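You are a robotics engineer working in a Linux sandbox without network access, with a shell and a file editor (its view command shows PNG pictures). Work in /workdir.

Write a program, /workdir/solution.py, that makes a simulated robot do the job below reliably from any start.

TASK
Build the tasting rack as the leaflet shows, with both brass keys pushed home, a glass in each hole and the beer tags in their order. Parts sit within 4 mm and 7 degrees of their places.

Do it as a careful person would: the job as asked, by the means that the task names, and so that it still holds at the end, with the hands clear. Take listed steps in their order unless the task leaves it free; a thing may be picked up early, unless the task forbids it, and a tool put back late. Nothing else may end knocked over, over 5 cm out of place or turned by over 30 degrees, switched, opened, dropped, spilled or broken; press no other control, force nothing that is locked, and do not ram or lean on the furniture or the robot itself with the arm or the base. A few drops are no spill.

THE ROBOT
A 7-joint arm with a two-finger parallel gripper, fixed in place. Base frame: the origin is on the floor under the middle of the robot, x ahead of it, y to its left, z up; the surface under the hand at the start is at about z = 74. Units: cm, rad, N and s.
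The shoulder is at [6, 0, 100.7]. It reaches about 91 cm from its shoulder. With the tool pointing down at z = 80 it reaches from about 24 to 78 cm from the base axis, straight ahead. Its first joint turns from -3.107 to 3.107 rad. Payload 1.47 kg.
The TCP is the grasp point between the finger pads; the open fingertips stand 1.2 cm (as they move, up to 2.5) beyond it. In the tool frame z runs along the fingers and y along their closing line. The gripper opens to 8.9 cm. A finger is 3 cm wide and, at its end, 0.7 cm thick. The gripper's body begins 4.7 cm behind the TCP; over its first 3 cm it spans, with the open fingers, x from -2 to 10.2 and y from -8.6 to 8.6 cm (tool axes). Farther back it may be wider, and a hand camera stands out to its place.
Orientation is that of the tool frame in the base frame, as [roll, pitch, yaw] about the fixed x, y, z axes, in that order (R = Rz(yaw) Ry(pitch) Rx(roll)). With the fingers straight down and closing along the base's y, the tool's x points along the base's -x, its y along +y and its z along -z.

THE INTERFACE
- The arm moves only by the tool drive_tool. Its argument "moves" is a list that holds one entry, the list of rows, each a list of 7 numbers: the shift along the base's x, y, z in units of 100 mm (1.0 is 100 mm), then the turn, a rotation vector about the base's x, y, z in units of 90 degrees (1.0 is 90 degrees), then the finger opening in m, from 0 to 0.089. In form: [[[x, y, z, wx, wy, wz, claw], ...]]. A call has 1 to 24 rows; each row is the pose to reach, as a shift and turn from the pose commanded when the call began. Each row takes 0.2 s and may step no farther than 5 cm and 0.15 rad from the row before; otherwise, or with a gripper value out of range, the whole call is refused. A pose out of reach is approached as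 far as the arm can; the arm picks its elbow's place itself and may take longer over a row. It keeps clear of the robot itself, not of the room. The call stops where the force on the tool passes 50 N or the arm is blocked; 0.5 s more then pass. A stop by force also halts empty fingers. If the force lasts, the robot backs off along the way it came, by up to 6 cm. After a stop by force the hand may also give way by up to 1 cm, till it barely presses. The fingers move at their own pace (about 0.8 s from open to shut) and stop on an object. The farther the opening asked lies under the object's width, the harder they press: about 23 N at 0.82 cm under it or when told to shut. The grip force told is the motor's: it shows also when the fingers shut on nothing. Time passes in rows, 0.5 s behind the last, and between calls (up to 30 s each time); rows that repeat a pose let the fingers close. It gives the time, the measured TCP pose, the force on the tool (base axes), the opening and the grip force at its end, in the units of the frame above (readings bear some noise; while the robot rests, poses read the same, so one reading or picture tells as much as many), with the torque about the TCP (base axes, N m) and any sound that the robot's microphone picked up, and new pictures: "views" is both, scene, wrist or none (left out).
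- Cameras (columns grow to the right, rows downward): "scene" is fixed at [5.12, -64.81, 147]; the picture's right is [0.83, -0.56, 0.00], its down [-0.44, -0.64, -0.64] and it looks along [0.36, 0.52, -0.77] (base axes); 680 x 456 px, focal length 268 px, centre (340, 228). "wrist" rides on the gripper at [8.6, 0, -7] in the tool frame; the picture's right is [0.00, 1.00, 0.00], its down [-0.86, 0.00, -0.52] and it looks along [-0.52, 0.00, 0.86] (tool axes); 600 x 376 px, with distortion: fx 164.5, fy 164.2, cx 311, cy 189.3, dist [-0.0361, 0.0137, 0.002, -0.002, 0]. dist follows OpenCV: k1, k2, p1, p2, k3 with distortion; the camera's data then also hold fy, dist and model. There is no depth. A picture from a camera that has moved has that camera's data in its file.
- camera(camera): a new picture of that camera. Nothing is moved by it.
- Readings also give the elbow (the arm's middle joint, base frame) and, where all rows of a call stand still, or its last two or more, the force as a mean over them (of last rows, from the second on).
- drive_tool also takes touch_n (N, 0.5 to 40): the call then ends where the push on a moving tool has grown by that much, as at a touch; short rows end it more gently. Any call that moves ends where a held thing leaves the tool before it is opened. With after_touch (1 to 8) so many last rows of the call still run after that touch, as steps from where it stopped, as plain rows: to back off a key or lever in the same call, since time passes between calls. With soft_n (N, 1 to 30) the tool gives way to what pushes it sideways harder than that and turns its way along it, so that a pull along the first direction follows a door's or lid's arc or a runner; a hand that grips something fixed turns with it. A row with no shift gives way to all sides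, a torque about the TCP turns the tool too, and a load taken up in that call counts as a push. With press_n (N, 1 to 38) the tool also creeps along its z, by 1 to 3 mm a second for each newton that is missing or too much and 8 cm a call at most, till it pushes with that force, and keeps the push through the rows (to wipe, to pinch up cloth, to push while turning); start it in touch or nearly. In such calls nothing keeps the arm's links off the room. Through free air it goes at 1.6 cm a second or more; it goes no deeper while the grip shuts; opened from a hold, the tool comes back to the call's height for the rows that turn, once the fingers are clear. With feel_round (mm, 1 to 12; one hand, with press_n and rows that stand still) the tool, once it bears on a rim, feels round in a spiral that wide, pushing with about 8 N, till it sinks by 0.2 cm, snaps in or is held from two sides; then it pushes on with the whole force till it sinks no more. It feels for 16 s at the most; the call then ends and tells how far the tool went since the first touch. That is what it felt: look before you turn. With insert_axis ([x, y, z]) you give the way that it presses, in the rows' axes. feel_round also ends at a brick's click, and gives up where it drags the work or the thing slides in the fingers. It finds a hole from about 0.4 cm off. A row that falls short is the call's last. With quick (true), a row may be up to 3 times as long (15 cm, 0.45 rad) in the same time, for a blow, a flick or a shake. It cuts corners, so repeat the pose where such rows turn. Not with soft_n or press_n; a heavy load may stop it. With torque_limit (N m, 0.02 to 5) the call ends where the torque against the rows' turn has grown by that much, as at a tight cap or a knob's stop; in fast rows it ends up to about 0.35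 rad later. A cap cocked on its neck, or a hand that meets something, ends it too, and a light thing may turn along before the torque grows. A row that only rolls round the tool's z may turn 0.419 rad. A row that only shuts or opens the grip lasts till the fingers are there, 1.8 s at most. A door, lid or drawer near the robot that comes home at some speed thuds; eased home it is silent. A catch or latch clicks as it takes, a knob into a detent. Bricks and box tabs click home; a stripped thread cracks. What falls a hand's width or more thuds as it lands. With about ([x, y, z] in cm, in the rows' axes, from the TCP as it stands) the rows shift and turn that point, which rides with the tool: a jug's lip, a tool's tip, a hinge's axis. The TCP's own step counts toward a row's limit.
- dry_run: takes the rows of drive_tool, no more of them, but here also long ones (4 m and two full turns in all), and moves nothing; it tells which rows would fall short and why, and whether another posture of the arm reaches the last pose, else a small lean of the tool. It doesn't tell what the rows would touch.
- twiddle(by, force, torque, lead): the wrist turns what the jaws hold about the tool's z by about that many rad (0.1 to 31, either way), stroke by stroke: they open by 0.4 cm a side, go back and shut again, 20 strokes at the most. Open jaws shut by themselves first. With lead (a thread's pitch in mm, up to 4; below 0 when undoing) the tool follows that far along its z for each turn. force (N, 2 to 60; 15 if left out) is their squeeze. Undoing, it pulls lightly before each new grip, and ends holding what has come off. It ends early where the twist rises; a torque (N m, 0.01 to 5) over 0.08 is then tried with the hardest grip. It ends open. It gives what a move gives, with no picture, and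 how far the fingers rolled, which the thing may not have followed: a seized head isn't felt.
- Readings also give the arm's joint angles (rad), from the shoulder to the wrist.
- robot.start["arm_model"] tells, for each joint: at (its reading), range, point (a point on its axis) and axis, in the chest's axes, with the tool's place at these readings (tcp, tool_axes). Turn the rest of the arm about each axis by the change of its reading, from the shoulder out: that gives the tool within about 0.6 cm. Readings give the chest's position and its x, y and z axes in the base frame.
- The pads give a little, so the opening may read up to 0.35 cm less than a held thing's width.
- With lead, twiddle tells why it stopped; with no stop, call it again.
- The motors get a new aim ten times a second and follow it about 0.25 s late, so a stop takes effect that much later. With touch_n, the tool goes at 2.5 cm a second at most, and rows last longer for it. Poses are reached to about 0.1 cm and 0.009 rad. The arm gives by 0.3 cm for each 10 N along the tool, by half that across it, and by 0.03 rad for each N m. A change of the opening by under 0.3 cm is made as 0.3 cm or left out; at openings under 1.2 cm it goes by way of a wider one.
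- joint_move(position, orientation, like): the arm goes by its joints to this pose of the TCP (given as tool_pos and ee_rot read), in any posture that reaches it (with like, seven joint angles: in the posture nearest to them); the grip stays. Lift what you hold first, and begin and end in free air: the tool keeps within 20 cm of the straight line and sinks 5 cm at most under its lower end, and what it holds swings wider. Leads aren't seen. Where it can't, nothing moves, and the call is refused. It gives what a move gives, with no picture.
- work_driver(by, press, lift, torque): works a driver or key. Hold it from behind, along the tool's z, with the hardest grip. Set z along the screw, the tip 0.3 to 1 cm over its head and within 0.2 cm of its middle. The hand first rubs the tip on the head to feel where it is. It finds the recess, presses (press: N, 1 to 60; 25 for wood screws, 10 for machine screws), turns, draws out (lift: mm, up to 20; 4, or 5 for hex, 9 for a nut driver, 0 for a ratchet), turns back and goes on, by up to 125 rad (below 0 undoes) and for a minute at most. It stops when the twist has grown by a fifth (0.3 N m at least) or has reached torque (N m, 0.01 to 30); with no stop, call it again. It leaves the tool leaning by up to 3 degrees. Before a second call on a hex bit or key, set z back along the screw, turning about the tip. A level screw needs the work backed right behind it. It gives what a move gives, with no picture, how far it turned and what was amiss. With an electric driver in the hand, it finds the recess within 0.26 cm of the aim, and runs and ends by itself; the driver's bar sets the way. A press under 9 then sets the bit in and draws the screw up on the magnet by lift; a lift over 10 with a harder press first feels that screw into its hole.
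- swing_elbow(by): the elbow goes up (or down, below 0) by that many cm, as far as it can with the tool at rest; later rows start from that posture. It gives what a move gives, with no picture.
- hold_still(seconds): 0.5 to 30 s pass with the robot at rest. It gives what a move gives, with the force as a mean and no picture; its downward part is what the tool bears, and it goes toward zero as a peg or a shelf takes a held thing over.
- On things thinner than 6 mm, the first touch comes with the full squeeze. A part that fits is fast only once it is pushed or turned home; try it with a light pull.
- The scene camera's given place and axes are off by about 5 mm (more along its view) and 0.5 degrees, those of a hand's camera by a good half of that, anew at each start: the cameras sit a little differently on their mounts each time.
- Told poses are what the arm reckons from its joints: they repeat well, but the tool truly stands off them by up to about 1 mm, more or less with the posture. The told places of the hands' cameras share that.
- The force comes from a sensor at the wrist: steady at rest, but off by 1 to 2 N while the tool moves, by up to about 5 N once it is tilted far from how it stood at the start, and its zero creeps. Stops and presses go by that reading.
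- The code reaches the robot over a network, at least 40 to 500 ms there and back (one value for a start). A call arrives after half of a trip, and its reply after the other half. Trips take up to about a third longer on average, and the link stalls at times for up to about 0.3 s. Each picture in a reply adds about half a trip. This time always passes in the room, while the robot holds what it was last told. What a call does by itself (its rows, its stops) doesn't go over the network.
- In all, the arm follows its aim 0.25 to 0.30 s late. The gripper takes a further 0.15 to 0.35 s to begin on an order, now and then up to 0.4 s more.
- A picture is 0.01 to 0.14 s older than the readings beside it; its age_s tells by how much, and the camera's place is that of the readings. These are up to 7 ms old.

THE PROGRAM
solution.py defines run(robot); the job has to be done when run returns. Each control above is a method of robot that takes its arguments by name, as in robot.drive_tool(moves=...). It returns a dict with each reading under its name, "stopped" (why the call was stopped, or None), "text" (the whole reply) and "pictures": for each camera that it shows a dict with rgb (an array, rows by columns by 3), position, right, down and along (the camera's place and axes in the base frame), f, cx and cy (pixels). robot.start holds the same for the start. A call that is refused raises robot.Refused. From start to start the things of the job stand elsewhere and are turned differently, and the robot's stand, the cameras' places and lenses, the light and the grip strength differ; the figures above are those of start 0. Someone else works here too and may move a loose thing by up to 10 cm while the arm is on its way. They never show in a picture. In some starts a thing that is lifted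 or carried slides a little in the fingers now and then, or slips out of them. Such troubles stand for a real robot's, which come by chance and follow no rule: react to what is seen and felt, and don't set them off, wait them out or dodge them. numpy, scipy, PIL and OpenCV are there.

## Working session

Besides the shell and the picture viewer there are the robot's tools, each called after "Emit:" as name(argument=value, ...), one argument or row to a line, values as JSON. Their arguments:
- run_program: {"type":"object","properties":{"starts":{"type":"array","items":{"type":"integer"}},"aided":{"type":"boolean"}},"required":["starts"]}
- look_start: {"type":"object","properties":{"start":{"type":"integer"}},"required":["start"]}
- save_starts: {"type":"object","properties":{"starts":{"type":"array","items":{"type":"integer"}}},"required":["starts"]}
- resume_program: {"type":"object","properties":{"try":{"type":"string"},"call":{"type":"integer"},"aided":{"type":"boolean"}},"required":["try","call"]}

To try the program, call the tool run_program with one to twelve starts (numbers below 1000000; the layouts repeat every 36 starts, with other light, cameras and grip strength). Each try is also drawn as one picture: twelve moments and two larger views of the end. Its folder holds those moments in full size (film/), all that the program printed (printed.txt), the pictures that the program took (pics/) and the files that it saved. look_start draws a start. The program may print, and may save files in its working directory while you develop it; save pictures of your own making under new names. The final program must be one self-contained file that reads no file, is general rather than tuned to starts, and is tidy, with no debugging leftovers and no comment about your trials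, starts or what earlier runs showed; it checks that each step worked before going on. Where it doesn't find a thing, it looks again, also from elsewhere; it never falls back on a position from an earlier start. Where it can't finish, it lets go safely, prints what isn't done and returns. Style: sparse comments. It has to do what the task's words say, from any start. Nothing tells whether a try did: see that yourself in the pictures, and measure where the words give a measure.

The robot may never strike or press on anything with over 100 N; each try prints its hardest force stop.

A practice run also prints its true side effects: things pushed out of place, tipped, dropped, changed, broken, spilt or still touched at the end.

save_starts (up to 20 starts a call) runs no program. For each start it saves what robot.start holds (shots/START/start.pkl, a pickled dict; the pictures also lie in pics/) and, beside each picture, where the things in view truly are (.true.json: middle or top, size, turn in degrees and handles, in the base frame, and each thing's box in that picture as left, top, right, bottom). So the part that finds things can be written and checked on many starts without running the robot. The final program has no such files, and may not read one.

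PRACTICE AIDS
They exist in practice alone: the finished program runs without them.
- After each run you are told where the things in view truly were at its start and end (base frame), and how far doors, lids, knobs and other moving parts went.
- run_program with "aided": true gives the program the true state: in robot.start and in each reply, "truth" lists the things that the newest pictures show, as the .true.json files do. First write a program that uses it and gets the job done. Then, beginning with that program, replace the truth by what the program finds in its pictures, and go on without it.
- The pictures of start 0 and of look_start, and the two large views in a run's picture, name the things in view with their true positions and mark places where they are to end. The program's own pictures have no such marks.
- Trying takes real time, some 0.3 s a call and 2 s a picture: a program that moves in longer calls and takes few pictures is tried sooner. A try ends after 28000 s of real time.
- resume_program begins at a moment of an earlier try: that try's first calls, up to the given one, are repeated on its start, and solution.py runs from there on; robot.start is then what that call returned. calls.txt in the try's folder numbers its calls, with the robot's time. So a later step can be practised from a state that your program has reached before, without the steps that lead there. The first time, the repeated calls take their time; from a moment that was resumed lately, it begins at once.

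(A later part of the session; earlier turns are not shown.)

```bash
cd /workdir && ls && wc -l src/*.py && cat build.sh && cat src/a_base.py src/b_parts.py src/c_fit.py src/c2_shapes.py
```

```text
build.sh
dev.py
devlog.py
mot.py
pics
q1.py
q2.py
q3.py
runs
shots
show.py
solution.py
src
start0
survey.pkl
t1.py
t10.py
t11.py
t12.py
t2.py
t3.py
t4.py
t5.py
t6.py
t7.py
t8.py
t9.py
tab.py
util.py
v
x_exp.py
   63 src/a_base.py
   20 src/b_parts.py
   55 src/c2_shapes.py
  209 src/c_fit.py
   49 src/d_kin.py
   95 src/e_arm.py
  237 src/f_find.py
   98 src/g_plan.py
  130 src/h_table.py
  473 src/i_build.py
 1429 total
#!/bin/bash
cd /workdir
SRC="src/a_base.py src/b_parts.py src/c_fit.py src/c2_shapes.py src/d_kin.py src/e_arm.py src/f_find.py src/g_plan.py src/h_table.py src/i_build.py"
if [ "$1" = final ]; then cat $SRC | grep -v -E '^\s*log\(' > solution.py
else cat $SRC devlog.py $1 > solution.py; fi
python3 -c "import solution" && wc -l solution.py
"""Builds the tasting rack: legs, deck, brass keys, beer tags, glasses. Units: cm, rad, N."""
import collections
import functools
import itertools

import cv2
import numpy as np
from scipy.optimize import linear_sum_assignment
from scipy.spatial.transform import Rotation

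X, Y, Z = np.eye(3)


def turn(vec):
    return cv2.Rodrigues(np.asarray(vec, float))[0]


def turn_of(R):
    return Rotation.from_matrix(R[:3, :3]).as_rotvec()


def frame(pos=(0, 0, 0), R=None):
    T = np.eye(4)
    T[:3, 3] = pos
    if R is not None:
        T[:3, :3] = R
    return T


def flat(x, y, z, yaw):
    return frame((x, y, z), turn(Z * yaw))


def nudge(v):
    return frame(v[:3], turn(v[3:6]))


def inv(T):
    return frame(-T[:3, :3].T @ T[:3, 3], T[:3, :3].T)


def apply(T, P):
    return np.asarray(P, float) @ T[:3, :3].T + T[:3, 3]


def shifted(T, d):
    return frame(T[:3, 3] + d, T[:3, :3])


def yaw_of(T):
    return np.arctan2(T[1, 0], T[0, 0])


def wrap(a, period=2 * np.pi):
    return (a + period / 2) % period - period / 2


def norm(v):
    return np.sqrt(np.square(v).sum(-1))


def unit(v):
    return v / (norm(v)[..., None] + 1e-12)

PIXEL_SHIFT = 0.0
MOUNT = frame((8.62, 0, -6.97), np.array([[0, -0.8554, -0.5179], [1, 0, 0], [0, -0.5179, 0.8554]]))


def tip_depth(width):
    """How far the fingertips stand beyond the TCP; they swing on 5.5 cm links."""
    return np.sqrt(5.5 ** 2 - (width / 2 - 0.9) ** 2) - 3.0


def hand_outline(width):
    """Convex pieces of the hand, in the tool frame, that cover it in the wrist picture."""
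    tip, half = tip_depth(width), width / 2
    pieces = [[(x, y, z) for x in (-3.6, 3.6) for y in (-6.2, 6.2) for z in (-4.4, -7.5)]]
    for s in (-1, 1):
        knuckle = [(x, s * (half + y), tip - 4.4) for x in (-1.9, 1.9) for y in (-0.3, 2.6)]
        pieces.append(knuckle + [(x, s * (half + y), tip + z) for x, z in ((-1.9, -1), (1.9, -1), (-1.3, .35), (1.3, .35))
                                 for y in (-0.3, 1.1)])
        pieces.append(knuckle + [(x, s * y, -7.2) for x in (-1.9, 1.9) for y in (3, half + 5)])
    return [np.array(p, float) for p in pieces]


def skin(lo, hi, step):
    """Points on the faces of a box."""
    grid = np.stack(np.meshgrid(*[np.linspace(a, b, int((b - a) / step) + 2) for a, b in zip(lo, hi)]), -1).reshape(-1, 3)
    return grid[(np.isclose(grid, lo) | np.isclose(grid, hi)).any(1)]


class Shape:
    """A part as sampled edges, each with its two faces, and as boxes that hide what is behind."""

    def __init__(self, step):
        self.step, self.rows, self.boxes, self.round = step, [], [], False

    def edge(self, a, b, n1, n2, w1, w2, rim=0.12):
        a, b = np.array(a, float), np.array(b, float)
        length = norm(b - a)
        rim = min(rim, length / 3)
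        count = max(2, int(length / self.step))
        for s in np.linspace(rim, length - rim, count):
            self.rows.append([*(a + (b - a) * s / length), *unit(b - a), *n1, *n2, w1, w2])
        return self

    def box(self, lo, hi, skip=(), solid=True):
        """skip names the faces whose edges are left out, such as 'z-'."""
        ends = np.array([lo, hi], float)
        size = ends[1] - ends[0]
        for k, i, j in ((0, 1, 2), (1, 0, 2), (2, 0, 1)):
            for si, sj in itertools.product((0, 1), repeat=2):
                if "xyz"[i] + "-+"[si] in skip or "xyz"[j] + "-+"[sj] in skip:
                    continue
                a, b = ends.copy()
                a[i] = b[i] = ends[si, i]
                a[j] = b[j] = ends[sj, j]
                self.edge(a, b, np.eye(3)[i] * (2 * si - 1), np.eye(3)[j] * (2 * sj - 1), size[j], size[i])
        if solid:
            self.boxes.append(ends)
        return self

    def slot(self, x, y, z, dx, dy):
        for s in (-1, 1):
            self.edge((x - dx / 2, y + s * dy / 2, z), (x + dx / 2, y + s * dy / 2, z), Z, Z, 9, 9)
            self.edge((x + s * dx / 2, y - dy / 2, z), (x + s * dx / 2, y + dy / 2, z), Z, Z, 9, 9)
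        return self

    def ring(self, x, y, z, r):
        for a in np.linspace(0, 2 * np.pi, int(2 * np.pi * r / self.step), endpoint=False):
            c, s = np.cos(a), np.sin(a)
            self.rows.append([x + r * c, y + r * s, z, -s, c, 0, *Z, *Z, 9, 9])
        return self

    def done(self):
        self.P, self.T, self.N1, self.N2, self.W = np.split(np.array(self.rows), [3, 6, 9, 12], axis=1)
        self.skin = np.vstack([skin(lo, hi, 1.5) for lo, hi in self.boxes])
        if self.round:
            self.skin[:, :2] = unit(self.skin[:, :2]) * self.boxes[0][1, 0]
        return self


def hidden(P, solids):
    """Which points lie behind one of the (pose, box) solids; all in the camera's frame."""
    out = np.zeros(len(P), bool)
    for T, (lo, hi) in solids:
        back = inv(T)
        eye = back[:3, 3]
        d = apply(back, P) - eye
        d[np.abs(d) < 1e-9] = 1e-9
        a, b = (lo - eye) / d, (hi - eye) / d
        enter, leave = np.minimum(a, b).max(1), np.maximum(a, b).min(1)
        out |= (enter < np.minimum(leave, 1)) & (leave > 0)
    return out


def solids_of(shape, T, grow=0.0):
    return [(T, box + np.array([[-grow], [grow]])) for box in shape.boxes]


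class View:
    """One picture. told is the camera's pose as the robot gives it."""

    def __init__(self, pic, width=None):
        self.rgb = np.asarray(pic["rgb"], np.float32)
        self.told = frame(pic["position"], Rotation.from_matrix(
            np.array([pic["right"], pic["down"], pic["along"]]).T).as_matrix())
        self.pose = self.told
        self.f = np.array([pic["f"], pic.get("fy", pic["f"])])
        self.c = np.array([pic["cx"], pic["cy"]]) + PIXEL_SHIFT
        self.dist = np.array(pic.get("dist", np.zeros(5)), float)
        self.free = np.ones(self.rgb.shape[:2], np.uint8)
        self.on_hand = width is not None
        if self.on_hand:
            self.mask_hand(width)

    def pixels(self, P):
        z = np.maximum(P[:, 2], 0.05)
        x, y = np.clip(P[:, 0] / z, -3, 3), np.clip(P[:, 1] / z, -3, 3)
        k1, k2, p1, p2, k3 = self.dist
        r2 = x * x + y * y
        g = 1 + r2 * (k1 + r2 * (k2 + r2 * k3))
        return self.c + self.f * np.stack([x * g + 2 * p1 * x * y + p2 * (r2 + 2 * x * x),
                                           y * g + p1 * (r2 + 2 * y * y) + 2 * p2 * x * y], -1)

    def rays(self, uv):
        K = np.array([[self.f[0], 0, self.c[0]], [0, self.f[1], self.c[1]], [0, 0, 1]])
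        xy = cv2.undistortPointsIter(np.asarray(uv, float).reshape(-1, 1, 2), K, self.dist, None, None, (3, 30, 1e-8))
        return unit(np.c_[xy.reshape(-1, 2), np.ones(len(xy))])

    def mask_hand(self, width):
        for corners in hand_outline(width):
            uv = self.pixels(apply(inv(MOUNT), corners))
            cv2.fillConvexPoly(self.free, cv2.convexHull(np.round(uv).astype(np.int32)), 0)

    def shows(self, uv, margin=3):
        h, w = self.free.shape
        u, v = np.round(uv).astype(int).T
        inside = (u >= margin) & (u < w - margin) & (v >= margin) & (v < h - margin)
        return inside & (self.free[np.clip(v, 0, h - 1), np.clip(u, 0, w - 1)] > 0)

    def sample(self, uv, image=None):
        uv = uv.astype(np.float32)
        return cv2.remap(self.rgb if image is None else image.astype(np.float32), uv[..., 0], uv[..., 1],
                         cv2.INTER_CUBIC if image is None else cv2.INTER_LINEAR, borderMode=cv2.BORDER_REPLICATE)

    def at(self, points, image):
        """The image's values at points of the room, and which of the points are in view."""
        P = apply(inv(self.pose), points.reshape(-1, 3))
        uv, shape = self.pixels(P), points.shape[:-1]
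        seen = self.shows(uv) & (P[:, 2] > 0.42 * norm(P))
        return self.sample(uv.reshape(-1, shape[-1], 2), image).reshape(shape + image.shape[2:]), seen.reshape(shape)


def visible_edges(view, shape, T, solids, masked=True):
    """The edge samples that should show clearly: their indices, pixels and image normals."""
    P, R = apply(T, shape.P), T[:3, :3]
    sight = unit(P)
    facing = np.stack([-(sight * (n @ R.T)).sum(1) for n in (shape.N1, shape.N2)], 1)
    breadth = facing * shape.W * view.f[0] / norm(P)[:, None]
    sliver = (breadth > 0.4) & (breadth < 2.5)
    uv = view.pixels(P)
    along = view.pixels(P + 0.01 * shape.T @ R.T) - uv
    ok = (breadth.max(1) > 2.5) & ~sliver.any(1) & (sight[:, 2] > 0.42)
    ok &= norm(along) > 0.002 * view.f[0] / norm(P)
    ok &= view.shows(uv) if masked else (uv > 3).all(1) & (uv < np.array(view.free.shape[::-1]) - 4).all(1)
    idx = np.flatnonzero(ok)
    idx = idx[~hidden(P[idx], solids_of(shape, T, -0.03) + solids)]
    along = unit(along[idx])
    return idx, uv[idx], np.c_[-along[:, 1], along[:, 0]]


def seek_edges(view, uv, normal, reach):
    """How far along each normal the likeliest edge lies, and its contrast."""
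    s = np.arange(-reach - 1.5, reach + 1.51, 0.25)
    side = np.c_[normal[:, 1], -normal[:, 0]]
    line = uv[:, None] + s[None, :, None] * normal[:, None]
    profile = sum(view.sample(line + k * side[:, None]) for k in (-1, 0, 1)) / 3
    level = profile.mean(2)
    slope = norm(profile[:, 6:] - profile[:, :-6]) / np.sqrt(40 + level.mean(1, keepdims=True))
    s = s[3:-3]
    peak = (slope[:, 1:-1] >= slope[:, :-2]) & (slope[:, 1:-1] > slope[:, 2:])
    score = peak * np.sqrt(slope[:, 1:-1]) * np.exp(-0.5 * (s[1:-1] / (0.8 * reach + 0.5)) ** 2)
    k, rows = score.argmax(1) + 1, np.arange(len(uv))
    a, b, c = (slope[rows, k + d] for d in (-1, 0, 1))
    offset = s[k] + 0.125 * (a - c) / np.minimum(a - 2 * b + c, -1e-6)
    return offset, b * (score.max(1) > 0)


class Sight:
    """A shape in a view; place maps the unknowns to its pose in the camera's frame."""

    def __init__(self, view, shape, place, solids=(), masked=True):
        self.view, self.shape, self.place, self.solids, self.masked = view, shape, place, list(solids), masked


class Fit:
    """Least squares of model edges against picture edges, with a prior of the given spread about zero."""

    def __init__(self, sights, spread, reaches=(5, 3, 2, 1.5, 1.5), x=None):
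        self.sights, self.spread = sights, np.array(spread, float)
        self.x = np.zeros(len(spread)) if x is None else np.array(x, float)
        for reach in reaches:
            self.step(reach)

    def step(self, reach):
        J, r, w, self.detail = [np.zeros((0, len(self.x)))], [[]], [[]], []
        for s in self.sights:
            T = s.place(self.x)
            idx, uv, normal = visible_edges(s.view, s.shape, T, s.solids, s.masked)
            if not len(idx):
                continue
            offset, contrast = seek_edges(s.view, uv, normal, reach)
            jac = np.zeros((len(idx), len(self.x)))
            for k, d in enumerate(np.eye(len(self.x)) * 1e-4):
                moved = s.place(self.x + d)
                if not np.array_equal(moved, T):
                    jac[:, k] = ((s.view.pixels(apply(moved, s.shape.P[idx])) - uv) * normal).sum(1) / 1e-4
            J.append(jac)
            r.append(offset)
            w.append(np.clip((contrast - 0.5) / 2.0, 0, 1))
            self.detail.append((s, idx, uv, normal, offset, w[-1]))
        J, r, w = np.vstack(J), np.concatenate(r), np.concatenate(w)
        prior, dx = 1 / self.spread ** 2, np.zeros(len(self.x))
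        for scale in np.geomspace(reach, max(0.35, reach / 5), 6):
            weight = w / (1 + ((r - J @ dx) / scale) ** 2) ** 2
            self.information = (J.T * weight) @ J + np.diag(prior)
            dx = np.linalg.solve(self.information, (J.T * weight) @ r - prior * self.x)
        self.x = self.x + dx
        self.matches = int(((np.abs(r - J @ dx) < 0.7) & (w > 0.1)).sum())
        self.share = self.matches / max(len(r), 1)
        self.error = np.sqrt(np.diag(np.linalg.inv(self.information)))


def paddle_shape():
    s = Shape(0.6).box((-19.6, -6, -2.1), (19.6, 6, 0), skip=["z-"])
    s.boxes.append(np.array([(19.6, -1.9, -2.1), (26.2, 1.9, 0)]))
    s.step = 0.25
    for x in (-LEG_X, LEG_X):
        s.slot(x, ROW_Y, 0, 1.3, 3.7)
    for x in PLACES_X:
        s.slot(x, TAG_Y, 0, 4.7, 0.8)
    return s.done()


def deck_shape():
    s = Shape(0.6).box((-19.8, -3, -1.2), (19.8, 3, 0), skip=["z-"])
    s.step = 0.25
    for x in (-LEG_X, LEG_X):
        s.slot(x, 0, 0, 1.34, 3.1)
    s.step = 0.5
    for x in PLACES_X:
        s.ring(x, 0, 0, 2.44)
    return s.done()


def leg_shape():
    s = Shape(0.2).box((-0.6, -2.8, 0), (0.6, 2.8, 3.8))
    s.box((-0.6, -1.5, 3.8), (0.6, 1.5, 7.1), skip=["z-", "z+"])
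    s.boxes += [np.array([(-0.45, -1.35, 7.1), (0.45, 1.35, 7.55)]), np.array([(-0.6, -1.8, -1.05), (0.6, 1.8, 0)])]
    return s.done()


def key_shape():
    s = Shape(0.12).box((0.35, -0.7, 0), (1.75, 0.7, 1.9))
    s.box((-1.45, -0.4, 0), (0.35, 0.4, 0.8), skip=["x-", "x+"])
    s.boxes[-1][0, 0] = -1.75
    return s.done()


def glass_shape():
    s = Shape(0.4).ring(0, 0, GLASS_HEIGHT, 2.5)
    s.boxes, s.round = [np.array([(-2.6, -2.6, 0), (2.6, 2.6, GLASS_HEIGHT)])], True
    return s.done()


def leaflet_shape():
    s = Shape(1.0).box((-21, 0, 0), (21, 26, 0.01), skip=["z-", "y+"])
    s.boxes = [np.array([(-21, 0, -0.6), (21, 31, 0)])]
    return s.done()


LEG_X, ROW_Y, TAG_Y, PLACES_X = 17.4, 2.0, -4.4, 6.2 * np.arange(-2, 3)
GLASS_HEIGHT, LEAFLET_LEAN = 9.5, frame((0, 0, 0.25), turn(X * np.pi / 3))
PADDLE, DECK, LEG, KEY, GLASS, LEAFLET = paddle_shape(), deck_shape(), leg_shape(), key_shape(), glass_shape(), leaflet_shape()
BLOCK = Shape(0.6).box((-7, -10, -1.6), (7, 10, 0), skip=["z-"]).done()
TAG = Shape(0.15).box((-2.3, -0.35, 0), (2.3, 0.35, 4.2)).done()
```

```bash
cd /workdir && cat src/d_kin.py src/e_arm.py src/f_find.py
```

```text
class Kinematics:
    """The arm's joints, for telling what is in reach with the elbow up."""

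    def __init__(self, start):
        model = start["arm_model"]
        chest = frame(start["chest position"], np.array(start["chest axes"]).T)
        self.at, self.range = np.array(model["at"]), np.array(model["range"])
        self.points = apply(chest, model["point"])
        self.axes = unit(np.array(model["axis"]) @ chest[:3, :3].T)
        self.tool = chest @ frame(model["tcp"], Rotation.from_matrix(np.array(model["tool_axes"]).T).as_matrix())
        self.shoulder = self.points[1]

    def forward(self, q):
        T, points, axes = np.eye(4), np.zeros((7, 3)), np.zeros((7, 3))
        for k in range(7):
            points[k], axes[k] = apply(T, self.points[k]), T[:3, :3] @ self.axes[k]
            R = turn(self.axes[k] * (q[k] - self.at[k]))
            T = T @ frame(self.points[k] - R @ self.points[k], R)
        return T @ self.tool, points, axes

    def bearing(self, p):
        return np.arctan2(p[1] - self.shoulder[1], p[0] - self.shoulder[0])

    def distance(self, p):
        return norm(np.asarray(p)[:2] - self.shoulder[:2])

    def stretch(self, T):
        """The distance from shoulder to wrist that a tool pose asks for."""
        flange = T[:3, 3] - 24.7 * T[:3, 2] - self.shoulder
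        return norm(flange - 7.6 * unit(flange - (flange @ T[:3, 2]) * T[:3, 2]))

    def solve(self, goal):
        """Joint angles that reach the pose with room to spare, or None."""
        heading = self.bearing(goal[:3, 3] - 20 * goal[:3, 2])
        q = np.array([heading, 0.5, 0, 1.8, 0, 0.8, wrap(heading - yaw_of(goal))])
        use = [0, 1, 3, 4, 5, 6]
        for _ in range(30):
            T, points, axes = self.forward(q)
            miss = np.r_[(goal - T)[:3, 3] / 30, turn_of(goal @ inv(T))]
            if norm(miss) < 1e-3:
                q[6] = wrap(q[6])
                roomy = (q > self.range[:, 0] + 0.08).all() and (q < self.range[:, 1] - 0.08).all()
                return q if roomy and q[5] > 0.1 and q[3] > 0.6 else None
            J = np.r_[np.cross(axes, T[:3, 3] - points).T / 30, axes.T][:, use]
            dq = J.T @ np.linalg.solve(J @ J.T + 2e-3 * np.eye(6), miss)
            q[use] += dq / max(1, np.abs(dq).max() / 0.4)
        return None

DOWN = np.diag([1.0, -1, -1])
MAX_WIDTH = 8.9


class Trouble(Exception):
    """A step did not work out."""


def downward(pos, heading, lean=0.0):
    """Tool pose with the camera on the heading's side and the fingers leaning that way."""
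    return frame(pos, turn(Z * heading) @ turn(-Y * lean) @ DOWN)


def between(A, B, s):
    return frame(A[:3, 3] + s * (B - A)[:3, 3], turn(s * turn_of(B @ inv(A))) @ A[:3, :3])


def gap(A, B):
    return norm((A - B)[:3, 3]), norm(turn_of(A @ inv(B)))


class Arm:
    """Moves by absolute poses. aim is the commanded pose, tool the measured one."""

    def __init__(self, robot):
        self.robot, self.joints, self.offset = robot, Kinematics(robot.start), np.eye(4)
        self.note(robot.start)
        self.aim, self.aim_known, self.opening = self.tool, False, min(self.width, MAX_WIDTH)

    def note(self, reply):
        self.reply, self.stopped, self.width = reply, reply["stopped"], reply["gripper_width"]
        self.reading = frame(reply["tool_pos"], Rotation.from_euler("xyz", reply["ee_rot"]).as_matrix())
        self.tool = frame((self.reading + self.offset)[:3, 3], (self.offset @ self.reading)[:3, :3])
        self.force, self.angles = np.array(reply["wrist_force"]), np.array(reply["joint angles"])

    def drive(self, poses, opening=None, **options):
        """Runs through the poses; tells whether it got to the last one."""
        if opening is not None:
            self.opening = float(np.clip(opening, 0, MAX_WIDTH))
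        for first in range(0, len(poses), 24):
            part, start = poses[first:first + 24], self.aim
            rows = [[*(T - start)[:3, 3] / 10, *turn_of(T @ inv(start)) / (np.pi / 2), self.opening / 100] for T in part]
            self.note(self.robot.drive_tool(moves=[np.array(rows).tolist()], **options))
            self.aim = part[-1]
            if self.stopped:
                line = [between(a, b, s) for a, b in zip([start] + part, part) for s in np.linspace(0, 1, 21)]
                self.aim = min(line, key=lambda T: np.dot(gap(T, self.tool), (1, 10)))
            off = gap(self.aim, self.tool)
            if off[0] > 0.6 or off[1] > 0.05 or "press_n" in options or "soft_n" in options:
                self.aim, self.aim_known = self.tool, False
            if self.stopped or off[0] > 1.5:
                return False
        return True

    def move(self, goal, step=4.0, opening=None, wait=0, **options):
        far, angle = gap(self.aim, goal)
        count = int(max(1, np.ceil(far / step), np.ceil(angle / 0.14)))
        poses = [between(self.aim, goal, k / count) for k in range(1, count + 1)]
        return self.drive(poses + [goal] * wait, opening, **options)

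    def shift(self, d, step=4.0, **options):
        return self.move(shifted(self.aim, d), step, **options)

    def grip(self, opening):
        self.drive([self.aim], opening)

    def settle(self, goal):
        """Goes to a pose by the joints, which puts the elbow up and fixes the commanded pose."""
        angles = self.joints.solve(goal)
        if angles is None:
            return False
        try:
            self.note(self.robot.joint_move(position=goal[:3, 3].tolist(), like=angles.tolist(),
                                            orientation=Rotation.from_matrix(goal[:3, :3]).as_euler("xyz").tolist()))
        except self.robot.Refused:
            return False
        self.aim_known = not self.stopped
        self.aim = goal if self.aim_known else self.tool
        return self.aim_known

    def raise_elbow(self):
        try:
            self.note(self.robot.swing_elbow(by=30))
        except self.robot.Refused:
            pass
        log("elbow", self.angles, self.stopped, gap(self.aim, self.tool))

    def picture(self):
        """A wrist picture; its pose is finer than the tool's reading, and so corrects it."""
        view = View(self.robot.camera(camera="wrist")["pictures"]["wrist"], self.width)
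        self.tool = view.told @ inv(MOUNT)
        self.offset = frame((self.tool - self.reading)[:3, 3], (self.tool @ inv(self.reading))[:3, :3])
        self.aim, self.aim_known = between(self.aim, self.tool, 0.6 if self.aim_known else 1), True
        return view


TABLE = 74.0


def ramp(v, zero, one):
    return np.clip((v - zero) / (one - zero), 0, 1)


def tints(rgb):
    """Warmth, greenness and brightness, on log scales."""
    r, g, b = np.moveaxis(np.log(np.maximum(rgb, 0) + 8), -1, 0)
    return np.stack([r - b, g - (r + b) / 2, (r + g + b) / 3], -1)


def table_tint(views):
    """The table is the bluest broad surface in front of the robot."""
    spots = np.array([(x, y, TABLE) for x in range(25, 80, 2) for y in range(-50, 60, 2)], float)
    found = np.vstack([t[seen] for t, seen in (v.at(spots, tints(v.rgb)) for v in views)])
    return np.median(found[np.abs(found[:, 0] - np.percentile(found[:, 0], 12)) < 0.1], 0)


def is_table(t):
    return ramp(np.abs(t[..., 0]), 0.25, 0.12)


def is_wood(t):
    return ramp(t[..., 0], 0.5, 0.7) * ramp(t[..., 2], -0.6, -0.3)


def is_white(t):
    return ramp(np.abs(t[..., 0] - 0.36), 0.24, 0.14) * ramp(t[..., 2], -0.15, 0.1)


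def is_brass(t):
    return ramp(t[..., 0], 0.25, 0.65) * ramp(t[..., 1], 0.0, 0.08)


class Plan:
    """A level grid over the table, onto which the views are laid."""

    def __init__(self, z, cell, lo=(-5, -80), hi=(110, 100)):
        x, y = np.meshgrid(np.arange(lo[0], hi[0], cell), np.arange(lo[1], hi[1], cell))
        self.cell, self.points = cell, np.stack([x, y, np.full_like(x, z)], -1)

    def lay(self, view, image):
        return view.at(self.points, image)

    def mean(self, views, feature):
        layers = [self.lay(v, feature(v.tint)) for v in views]
        return sum(m * seen for m, seen in layers) / np.maximum(sum(seen * 1.0 for _, seen in layers), 1)

    def peaks(self, score, apart, floor, count):
        """Grid indices of the best separate maxima."""
        score, found = score.copy(), []
        while len(found) < count and score.max() > floor:
            at = np.unravel_index(score.argmax(), score.shape)
            found.append(at)
            score[norm(self.points - self.points[at]) < apart] = -np.inf
        return found

    def match(self, layer, pattern, yaws, count=3):
        """Poses at which the pattern, a weight for each (x, y), agrees best with the layer."""
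        span = np.arange(-int(30 / self.cell), int(30 / self.cell) + 1) * self.cell
        x, y = np.meshgrid(span, span)
        best, best_yaw = np.full(layer.shape, -1.0), np.zeros(layer.shape)
        for yaw in yaws:
            kernel = pattern(x * np.cos(yaw) + y * np.sin(yaw), y * np.cos(yaw) - x * np.sin(yaw))
            score = cv2.filter2D(layer.astype(np.float32), -1, (kernel / np.abs(kernel).sum()).astype(np.float32),
                                 borderType=cv2.BORDER_CONSTANT)
            best_yaw[score > best], best = yaw, np.maximum(score, best)
        return [(best[at], flat(*self.points[at], best_yaw[at])) for at in self.peaks(best, 6, 0.3, count)]


def within(x, y, x0, x1, y0, y1):
    return ((x > x0) & (x < x1) & (y > y0) & (y < y1)) * 1.0


def paddle_pattern(x, y):
    inside = np.maximum(within(x, y, -19.6, 19.6, -6, 6), 2 * within(x, y, 19.6, 26, -1.7, 1.7))
    return inside - 1.5 * (inside == 0) * within(x, y, -25, 28, -8, 8)


def deck_pattern(x, y):
    inside = within(x, y, -19.8, 19.8, -3, 3)
    holes = (np.hypot(wrap(x, 6.2), y) < 2.44) & (np.abs(x) < 15)
    return inside * ~holes * 2 - 0.7 * holes - (inside == 0) * within(x, y, -22.5, 22.5, -5, 5)


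def block_pattern(x, y):
    inside = within(x, y, -7, 7, -10, 10)
    return inside * (1 - 0.7 * within(x, y, -5.5, 5.5, -8.5, 8.5)) - (inside == 0) * within(x, y, -9.5, 9.5, -12.5, 12.5)


def leaflet_pattern(x, y):
    return within(x, y, -21, 21, 0, 4) - within(x, y, -23, 23, -3, 0) - 3 * within(np.abs(x), y, 22.5, 25.5, -2, 1.5)


def degrees(first, last, step=3):
    return np.radians(np.arange(first, last, step))


def spot_paddle(views):
    plan = Plan(TABLE + 2.1, 0.5)
    return plan.match(plan.mean(views, lambda t: is_wood(t) - is_table(t)), paddle_pattern, degrees(0, 360))


def spot_deck(views):
    plan = Plan(TABLE + 1.2, 0.5)
    return plan.match(plan.mean(views, lambda t: is_wood(t) - is_table(t)), deck_pattern, degrees(0, 180))


def spot_block(views):
    plan = Plan(TABLE + 1.6, 0.5)
    return plan.match(plan.mean(views, lambda t: is_white(t) - is_table(t)), block_pattern, degrees(0, 180))


def spot_leaflet(views):
    plan = Plan(TABLE + 0.3, 0.5)
    found = plan.match(plan.mean(views, lambda t: is_white(t) - is_table(t)), leaflet_pattern, degrees(-180, 0, 2))
    return [(score, pose @ LEAFLET_LEAN) for score, pose in found]


def spot_glasses(views, plan, count):
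    """Glasses show as thin bright rings at the height of their rims."""
    span = np.arange(-int(3 / plan.cell), int(3 / plan.cell) + 1) * plan.cell
    x, y = np.meshgrid(span, span)
    ring = np.exp(-0.5 * ((np.hypot(x, y) - 2.48) / 0.15) ** 2).astype(np.float32)
    total = weight = 0
    for view in views:
        layer, seen = plan.lay(view, np.log(view.rgb.min(2) + 8))
        disc = cv2.getStructuringElement(cv2.MORPH_ELLIPSE, (int(1.3 / plan.cell) | 1,) * 2)
        ridge = ramp(cv2.morphologyEx(layer, cv2.MORPH_TOPHAT, disc), 0.04, 0.25) * seen
        cover = cv2.filter2D(seen.astype(np.float32), -1, ring / ring.sum())
        inner = cv2.filter2D(ridge, -1, (np.hypot(x, y) < 1.8) / (np.hypot(x, y) < 1.8).sum())
        total += (cv2.filter2D(ridge, -1, ring / ring.sum()) - 0.7 * inner) * (cover > 0.6)
        weight += cover * (cover > 0.6)
    score = total / np.maximum(weight, 1.3 if len(views) > 1 else 0.8)
    return [(score[at], frame(plan.points[at] - Z * GLASS_HEIGHT)) for at in plan.peaks(score, 4.5, 0.2, count)]


def rim_near(view, pose):
    """The best rim within a centimetre of where a standing glass is thought to be."""
    pos = pose[:3, 3]
    rims = spot_glasses([view], Plan(pos[2] + GLASS_HEIGHT, 0.08, pos - 4.4, pos + 4.4), 3)
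    return next(((score, frame(p[:3, 3], pose[:3, :3])) for score, p in rims if norm(p[:3, 3] - pos) < 1), (0, pose))


class Thing:
    def __init__(self, name, shape, pose=None):
        self.name, self.shape, self.pose, self.base = name, shape, pose, None

    @property
    def pos(self):
        return self.pose[:3, 3]


def solids_in(view, things, grow=0.0):
    return [s for t in things for s in solids_of(t.shape, inv(view.pose) @ t.pose, grow)]


class Blob:
    """The pixels round a spot, for comparing a colour's outline with that of a shape."""

    def __init__(self, views, centre, radius, feature, others):
        self.patches = []
        span = np.linspace(-radius, radius, 29)
        disc = np.array([(a, b) for a in span for b in span if np.hypot(a, b) <= radius])
        for view in views:
            ahead = centre - view.pose[:3, 3]
            right = unit(np.cross(ahead, view.pose[:3, 1]))
            points = centre + disc[:, :1] * right + disc[:, 1:] * unit(np.cross(ahead, right))
            value, seen = view.at(points, view.tint)
            far = apply(inv(view.pose), points) * 1.6
            seen &= ~hidden(far, solids_in(view, others, 0.25))
            if seen.mean() > 0.3 and is_table(value[seen]).mean() > 0.3:
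                self.patches.append((inv(view.pose), far[seen], feature(value[seen]), min(1, 25 / norm(ahead))))

    def overlap(self, shape, pose):
        both = either = 0
        for back, far, value, weight in self.patches:
            inside = hidden(far, solids_of(shape, back @ pose))
            both += weight * value[inside].sum()
            either += weight * (inside.sum() + value[~inside].sum())
        return both / max(either, 30)

    def best(self, shape, poses):
        """Slides and turns the likeliest of the poses over the table until the outlines agree."""
        found = []
        for score, pose in sorted(((self.overlap(shape, p), p) for p in poses), key=lambda c: -c[0])[:4]:
            for step in (0.4, 0.4, 0.2, 0.2, 0.1, 0.1):
                for dx, dy, yaw in np.r_[np.eye(3), -np.eye(3)] * (step, step, step / 2):
                    other = frame(pose[:3, 3] + (dx, dy, 0), turn(Z * yaw) @ pose[:3, :3])
                    score, pose = max((score, pose), (self.overlap(shape, other), other), key=lambda c: c[0])
            found.append((score, pose))
        return max(found, key=lambda c: c[0])


def key_at(views, spot, others):
    blob = Blob(views, np.r_[spot[:2], TABLE + 0.8], 3.2, is_brass, others)
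    return blob.best(KEY, [flat(*spot[:2], TABLE, yaw) @ frame((-0.5, 0, 0)) for yaw in degrees(0, 360, 20)])


def spot_keys(views, others, plan, count):
    """Keys are small brass blobs with bare table round them."""
    obstacles = Obstacles(others)
    free = np.array([obstacles.nearest(row) > 0.5 for row in plan.points])
    brass = (plan.mean(views, is_brass) * free).astype(np.float32)
    busy = (plan.mean(views, lambda t: 1 - is_table(t)) * free).astype(np.float32)
    near, wide = (cv2.GaussianBlur(m, (0, 0), s / plan.cell) for m, s in ((brass, 0.7), (busy, 3.0)))
    spots = [plan.points[at] for at in plan.peaks(near - wide, 3, 0.1, count + 3)]
    return sorted((key_at(views, spot, others) for spot in spots), key=lambda c: -c[0])


class Obstacles:
    """The boxes of some things, for measuring distances to them."""

    def __init__(self, things):
        rows = [(inv(t.pose), lo, hi, t.shape.round) for t in things for lo, hi in t.shape.boxes]
        self.back, self.lo, self.hi, self.round = (np.array(column) for column in zip(*rows))

    def distances(self, points, boxes=slice(None)):
        """Signed distances, a row for each box."""
        back, hi, cylinder = self.back[boxes], self.hi[boxes, :, None], self.round[boxes]
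        local = back[:, :3, :3] @ points.T + back[:, :3, 3:]
        d = np.maximum(self.lo[boxes, :, None] - local, local - hi)
        d[cylinder, 0], d[cylinder, 1] = np.hypot(local[cylinder, 0], local[cylinder, 1]) - hi[cylinder, 0], -9
        return np.sqrt((np.maximum(d, 0) ** 2).sum(1)) + np.minimum(d.max(1), 0)

    def nearest(self, points):
        return self.distances(points).min(0)

    def clearance(self, T, cloud, most):
        near = self.distances(apply(T, cloud.centres)) < most + 2.6
        if not near.any():
            return most
        return min(most, self.distances(apply(T, cloud.points[near.any(0)[cloud.index]]), near.any(1)).min())
```

```bash
cd /workdir && cat src/g_plan.py src/h_table.py
```

```text
FULL_STRETCH, LEAST_STRETCH, MAX_ROLL = 64.3, 13.0, 2.9


@functools.lru_cache(None)
def hand_points(width):
    """Points on the hand and wrist, in the tool frame."""
    tip, half, wide = tip_depth(width), width / 2, 5.4 + 0.38 * width
    finger = [(tip, 1.25, half, half + 0.7), (tip - 1, 1.5, half, half + 0.7), (tip - 1.1, 1.5, half, half + 1.35),
              (tip - 3, 1.6, half, half + 1.5), (tip - 4, 1.8, half, half + 2.2), (-4.2, 1.8, half, wide), (-7.5, 1.8, 0, wide)]
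    points = []
    for a, b in zip(finger, finger[1:]):
        for z, x, y0, y1 in np.linspace(a, b, int((a[0] - b[0]) / 0.6) + 2):
            points += [(u, side * v, z) for u in np.linspace(-x, x, 5) for v in (y0, y1) for side in (-1, 1)]
    boxes = [((-3.5, -5.5, -12), (3.5, 5.5, -4.2)), ((-6, -2.5, -12), (-3.5, 2.5, -7.6)), ((7, -2.3, -10.5), (11.2, 2.3, -6.0)),
             ((3.5, -1.5, -13), (9, 1.5, -8.5))]
    points += [p for lo, hi in boxes for p in skin(lo, hi, 1.4)]
    points += [(5.5 * np.cos(a), 5.5 * np.sin(a), z) for a in degrees(0, 360, 40) for z in range(-13, -32, -3)]
    return np.array(points)


class Cloud:
    """Points that move with the tool, sorted into coarse cells."""

    def __init__(self, points):
        cells, index = np.unique(np.round(points / 3), axis=0, return_inverse=True)
        self.points, self.centres, self.index = points, cells * 3, index.ravel()


@functools.lru_cache(None)
def hand_cloud(width):
    return Cloud(hand_points(width))


class Planner:
    """Ways for the hand, in cylinder coordinates round the shoulder."""

    def __init__(self, joints):
        self.joints, self.axis = joints, joints.shoulder * (1, 1, 0)

    def split(self, T):
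        """bearing, distance, height, roll against the bearing, and the tool's lean"""
        pos, swing = T[:3, 3], np.cross(-Z, T[:3, 2])
        swing = unit(swing) * np.arctan2(norm(swing), -T[2, 2])
        heading, bearing = yaw_of(turn(-swing) @ T[:3, :3]), self.joints.bearing(pos)
        return np.r_[bearing, self.joints.distance(pos), pos[2], wrap(heading - bearing), (turn(-Z * heading) @ swing)[:2]]

    def join(self, c):
        pos = self.axis + (c[1] * np.cos(c[0]), c[1] * np.sin(c[0]), c[2])
        return frame(pos, turn(Z * (c[0] + c[3])) @ turn((c[4], c[5], 0)) @ DOWN)

    def reaches(self, T):
        return LEAST_STRETCH < self.joints.stretch(T) < FULL_STRETCH and abs(self.split(T)[3]) < MAX_ROLL

    def pulled_in(self, c):
        """The pose, drawn toward the robot as far as its reach asks for."""
        for _ in range(2):
            c = c - np.eye(6)[1] * 1.1 * max(0, self.joints.stretch(self.join(c)) - FULL_STRETCH)
        return self.join(c)

    def leg(self, a, b):
        d = np.abs(b - a)
        far = norm(np.array([d[0] * max(a[1], b[1]), d[1], d[2]]))
        angle = np.hypot(abs((b - a)[[0, 3]].sum()), norm(d[4:])) + 0.3 * norm(d[4:])
        count = int(np.ceil(max(far / 4.2, angle / 0.135, 1e-6)))
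        return [self.pulled_in(a + (b - a) * k / count) for k in range(1, count + 1)]

    def route(self, start, goal, cloud, obstacles):
        """The lowest way that keeps well clear, or else the clearest one."""
        a, b = self.split(start), self.split(goal)

        def room(T):
            return obstacles.clearance(T, cloud, 3.2)

        def way_out(c, rise, cap, swing):
            up = np.r_[c[0] + (swing or 0) * (c[1] > cap), c[1], max(a[2], b[2]) + rise, c[3:]]
            return [c] + [up] * (swing is not None) + [np.r_[up[0], min(c[1], cap), up[2:]]]

        need, far = min(3.0, room(start) - 0.1, room(goal) - 0.1), max(a[1], b[1])
        ways = [(rise + 0.25 * max(0, far - cap) + extra, rise, cap, swing) for rise in (0, 3, 6, 10, 15)
                for cap in (99, 68, 60, 52, 44, 36) for swing, extra in ((None, 0), (0, 3), (0.13, 6), (-0.13, 6))
                if cap < far or (cap == 99 and swing is None)]
        best = (-np.inf, None)
        for _, *way in sorted(ways, key=lambda w: w[0]):
            corners = way_out(a, *way) + way_out(b, *way)[::-1]
            legs = [self.leg(p, q) for p, q in zip(corners, corners[1:]) if norm(p - q) > 1e-6]
            poses = [T for part in legs for T in part + part[-1:]][:-1]
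            spare = np.inf
            for k, (before, T) in enumerate(zip([start] + poses, poses)):
                wanted = min(3.0, need + 0.4 * min(norm((T - end)[:3, 3]) for end in (start, goal)))
                spare = min(spare, room(T) - wanted, room(between(before, T, 0.5)) - need)
                if spare < best[0]:
                    break
            if spare >= 0:
                return poses
            best = max(best, (spare, poses), key=lambda c: c[0])
        return best[1] if best[0] + need > -0.3 else None


TAG_TINTS = {"pilsner": (-0.48, 0.07), "wheat": (0.88, 0.21), "pale ale": (1.28, 0.19), "amber": (1.06, -0.25),
             "stout": (0.33, -0.02)}
WIDELY, NEARLY = (1, 1, 1e-3, 1e-4, 1e-4, 0.08), (0.3, 0.3, 0.03, 1e-4, 1e-4, 0.02)
HALF_TURN = flat(0, 0, 0, np.pi)


class Table:
    """What is where, as far as the pictures have shown."""

    def __init__(self):
        self.paddle, self.deck, self.block = Thing("paddle", PADDLE), Thing("deck", DECK), Thing("block", BLOCK)
        self.leaflet = Thing("leaflet", LEAFLET)
        self.legs, self.keys = [Thing("leg", LEG) for _ in range(2)], [Thing("key", KEY) for _ in range(2)]
        self.tags = [Thing(beer + " tag", TAG) for beer in TAG_TINTS]
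        self.glasses = [Thing("glass", GLASS) for _ in range(5)]
        self.parts = self.legs + [self.deck] + self.keys + self.tags + self.glasses
        self.all = [self.paddle, self.block, self.leaflet] + self.parts
        self.held = self.top = None

    def others(self, *things):
        return [t for t in self.all if t.pose is not None and t is not self.held and t not in things]

    def opaque(self, *things):
        return [t for t in self.others(*things) if t.shape is not GLASS]

    def group(self, thing):
        """The thing and all that stands in it."""
        return [thing] + [t for t in self.others() if t.base is thing]

    def fit(self, things, views, spread=WIDELY, reaches=(5, 3, 2, 1.5, 1.5), extra=()):
        """Fits things that move as one; gives the fit and that move. spread is in the base's axes."""
        centre = frame(things[0].pos)

        def move(x):
            return centre @ nudge(x) @ inv(centre)

        sights = [Sight(v, t.shape, lambda x, back=inv(v.pose), pose=t.pose: back @ move(x) @ pose,
                        solids_in(v, self.opaque(t), 0.02) + list(extra)) for v in views for t in things]
        fit = Fit(sights, spread, reaches)
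        log("fit", things[0].name, fit.x, fit.share, fit.matches)
        return fit, move(fit.x)

    def track(self, thing, views, by=None, share=0.6, least=25, **options):
        """Updates a thing's pose, and that of all in it, if the pictures bear it out."""
        fit, move = self.fit(by or [thing], views, **options)
        if fit.share < share or fit.matches < least:
            return False
        self.relocate(thing, move @ thing.pose)
        return True

    def relocate(self, thing, pose):
        if thing.pose is not None:
            for part in self.group(thing)[1:]:
                part.pose = pose @ inv(thing.pose) @ part.pose
        thing.pose = pose

    def choose(self, thing, views, poses):
        """Takes the pose at which the edges of the thing and of all in it match best."""
        found = []
        for pose in poses:
            self.relocate(thing, pose)
            fit, move = self.fit([t for t in self.group(thing) if t.shape is not GLASS], views, reaches=(7, 5, 3, 2, 1.5, 1.5))
            found.append((fit.share * (fit.matches > 40), move @ pose))
            if found[-1][0] > 0.85:
                break
        share, pose = max(found, key=lambda c: c[0], default=(0, None))
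        if pose is not None:
            self.relocate(thing, pose)
        return share > 0.55

    def sort_block(self, views):
        """Tells by the tags' colours which way round the block stands and which tag is which."""
        def tint(pose, point):
            values = [v.at(apply(pose, [point]), v.tint) for v in views]
            return np.median([t[0] for t, seen in values if seen[0]] or [(9, 9, 9)], 0)[:2]

        found = []
        for pose in (self.block.pose, self.block.pose @ HALF_TURN):
            seen = np.array([tint(pose, (3.05, 4.2 * k, 3.0)) for k in range(-2, 3)])
            cost = norm((np.array(list(TAG_TINTS.values()))[:, None] - seen) * (1, 2))
            order = linear_sum_assignment(cost)[1]
            found.append((cost[range(5), order].sum(), pose, order))
        cost, pose, order = min(found, key=lambda c: c[0])
        log("tags", order, [c[0] for c in found])
        if cost < 1.5:
            self.block.pose = pose
            homes = [(-4, -5, 0), (-4, 5, 0)] + [(3.05, 4.2 * (k - 2), -1.1) for k in order]
            for part, home in zip(self.legs + self.tags, homes):
                part.pose, part.base = pose @ frame(home), self.block
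        return cost < 1.5

    def find_block(self, views):
        poses = [pose for _, pose in spot_block(views)]
        if self.tags[0].pose is None:
            return self.choose(self.block, views, poses) and self.sort_block(views)
        return self.choose(self.block, views, [self.block.pose] + [p @ S for p in poses for S in (np.eye(4), HALF_TURN)])

    def find_loose(self, views):
        """Finds the glasses and keys that are not in the rack yet; tells whether all were found."""
        glasses, keys = ([t for t in things if t.base is None and t is not self.held] for things in (self.glasses, self.keys))
        rims = spot_glasses(views, Plan(TABLE + GLASS_HEIGHT, 0.2), 8)
        rims = [(score, p) for score, p in rims if Obstacles([self.paddle]).nearest(p[None, :3, 3])[0] > 1]
        brass = spot_keys(views, self.opaque(*keys), Plan(TABLE + 0.9, 0.33), 2) if keys else []
        log("loose", np.array([c[0] for c in rims]), np.array([c[0] for c in brass]))
        for things, found in ((glasses, rims), (keys, brass)):
            poses = [pose for score, pose in found if score > 0.45]
            for thing, pose in zip(things, poses + [None] * len(things)):
                thing.pose = pose
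        return all(t.pose is not None for t in glasses + keys)

    def map_top(self, views):
        """Notes the spots that lie well within the table's edges."""
        plan, things = Plan(TABLE, 1.0), Obstacles(self.others())
        top = (plan.mean(views, is_table) > 0.6) | (np.array([things.nearest(row) for row in plan.points]) < 1.5)
        top = cv2.morphologyEx(top.astype(np.uint8), cv2.MORPH_CLOSE, np.ones((7, 7), np.uint8))
        self.top = plan.points[cv2.erode(top, np.ones((9, 9), np.uint8)) > 0]

    def free_spots(self, near, *ignored):
        """Spots on the table with room for the hand, the best first."""
        spots, obstacles = self.top, Obstacles(self.others(*ignored))
        room = np.minimum(obstacles.nearest(spots + Z), obstacles.nearest(spots + 9 * Z))
        out = norm(spots[:, :2])
        order = np.argsort(0.06 * norm(spots - near) - np.minimum(room, 13) + np.maximum(0, np.abs(out - 55) - 16))
        chosen = []
        for spot in spots[order][:600]:
            if all(norm(spot - other) > 5 for other in chosen):
                chosen.append(spot)
        return chosen[:6]
```

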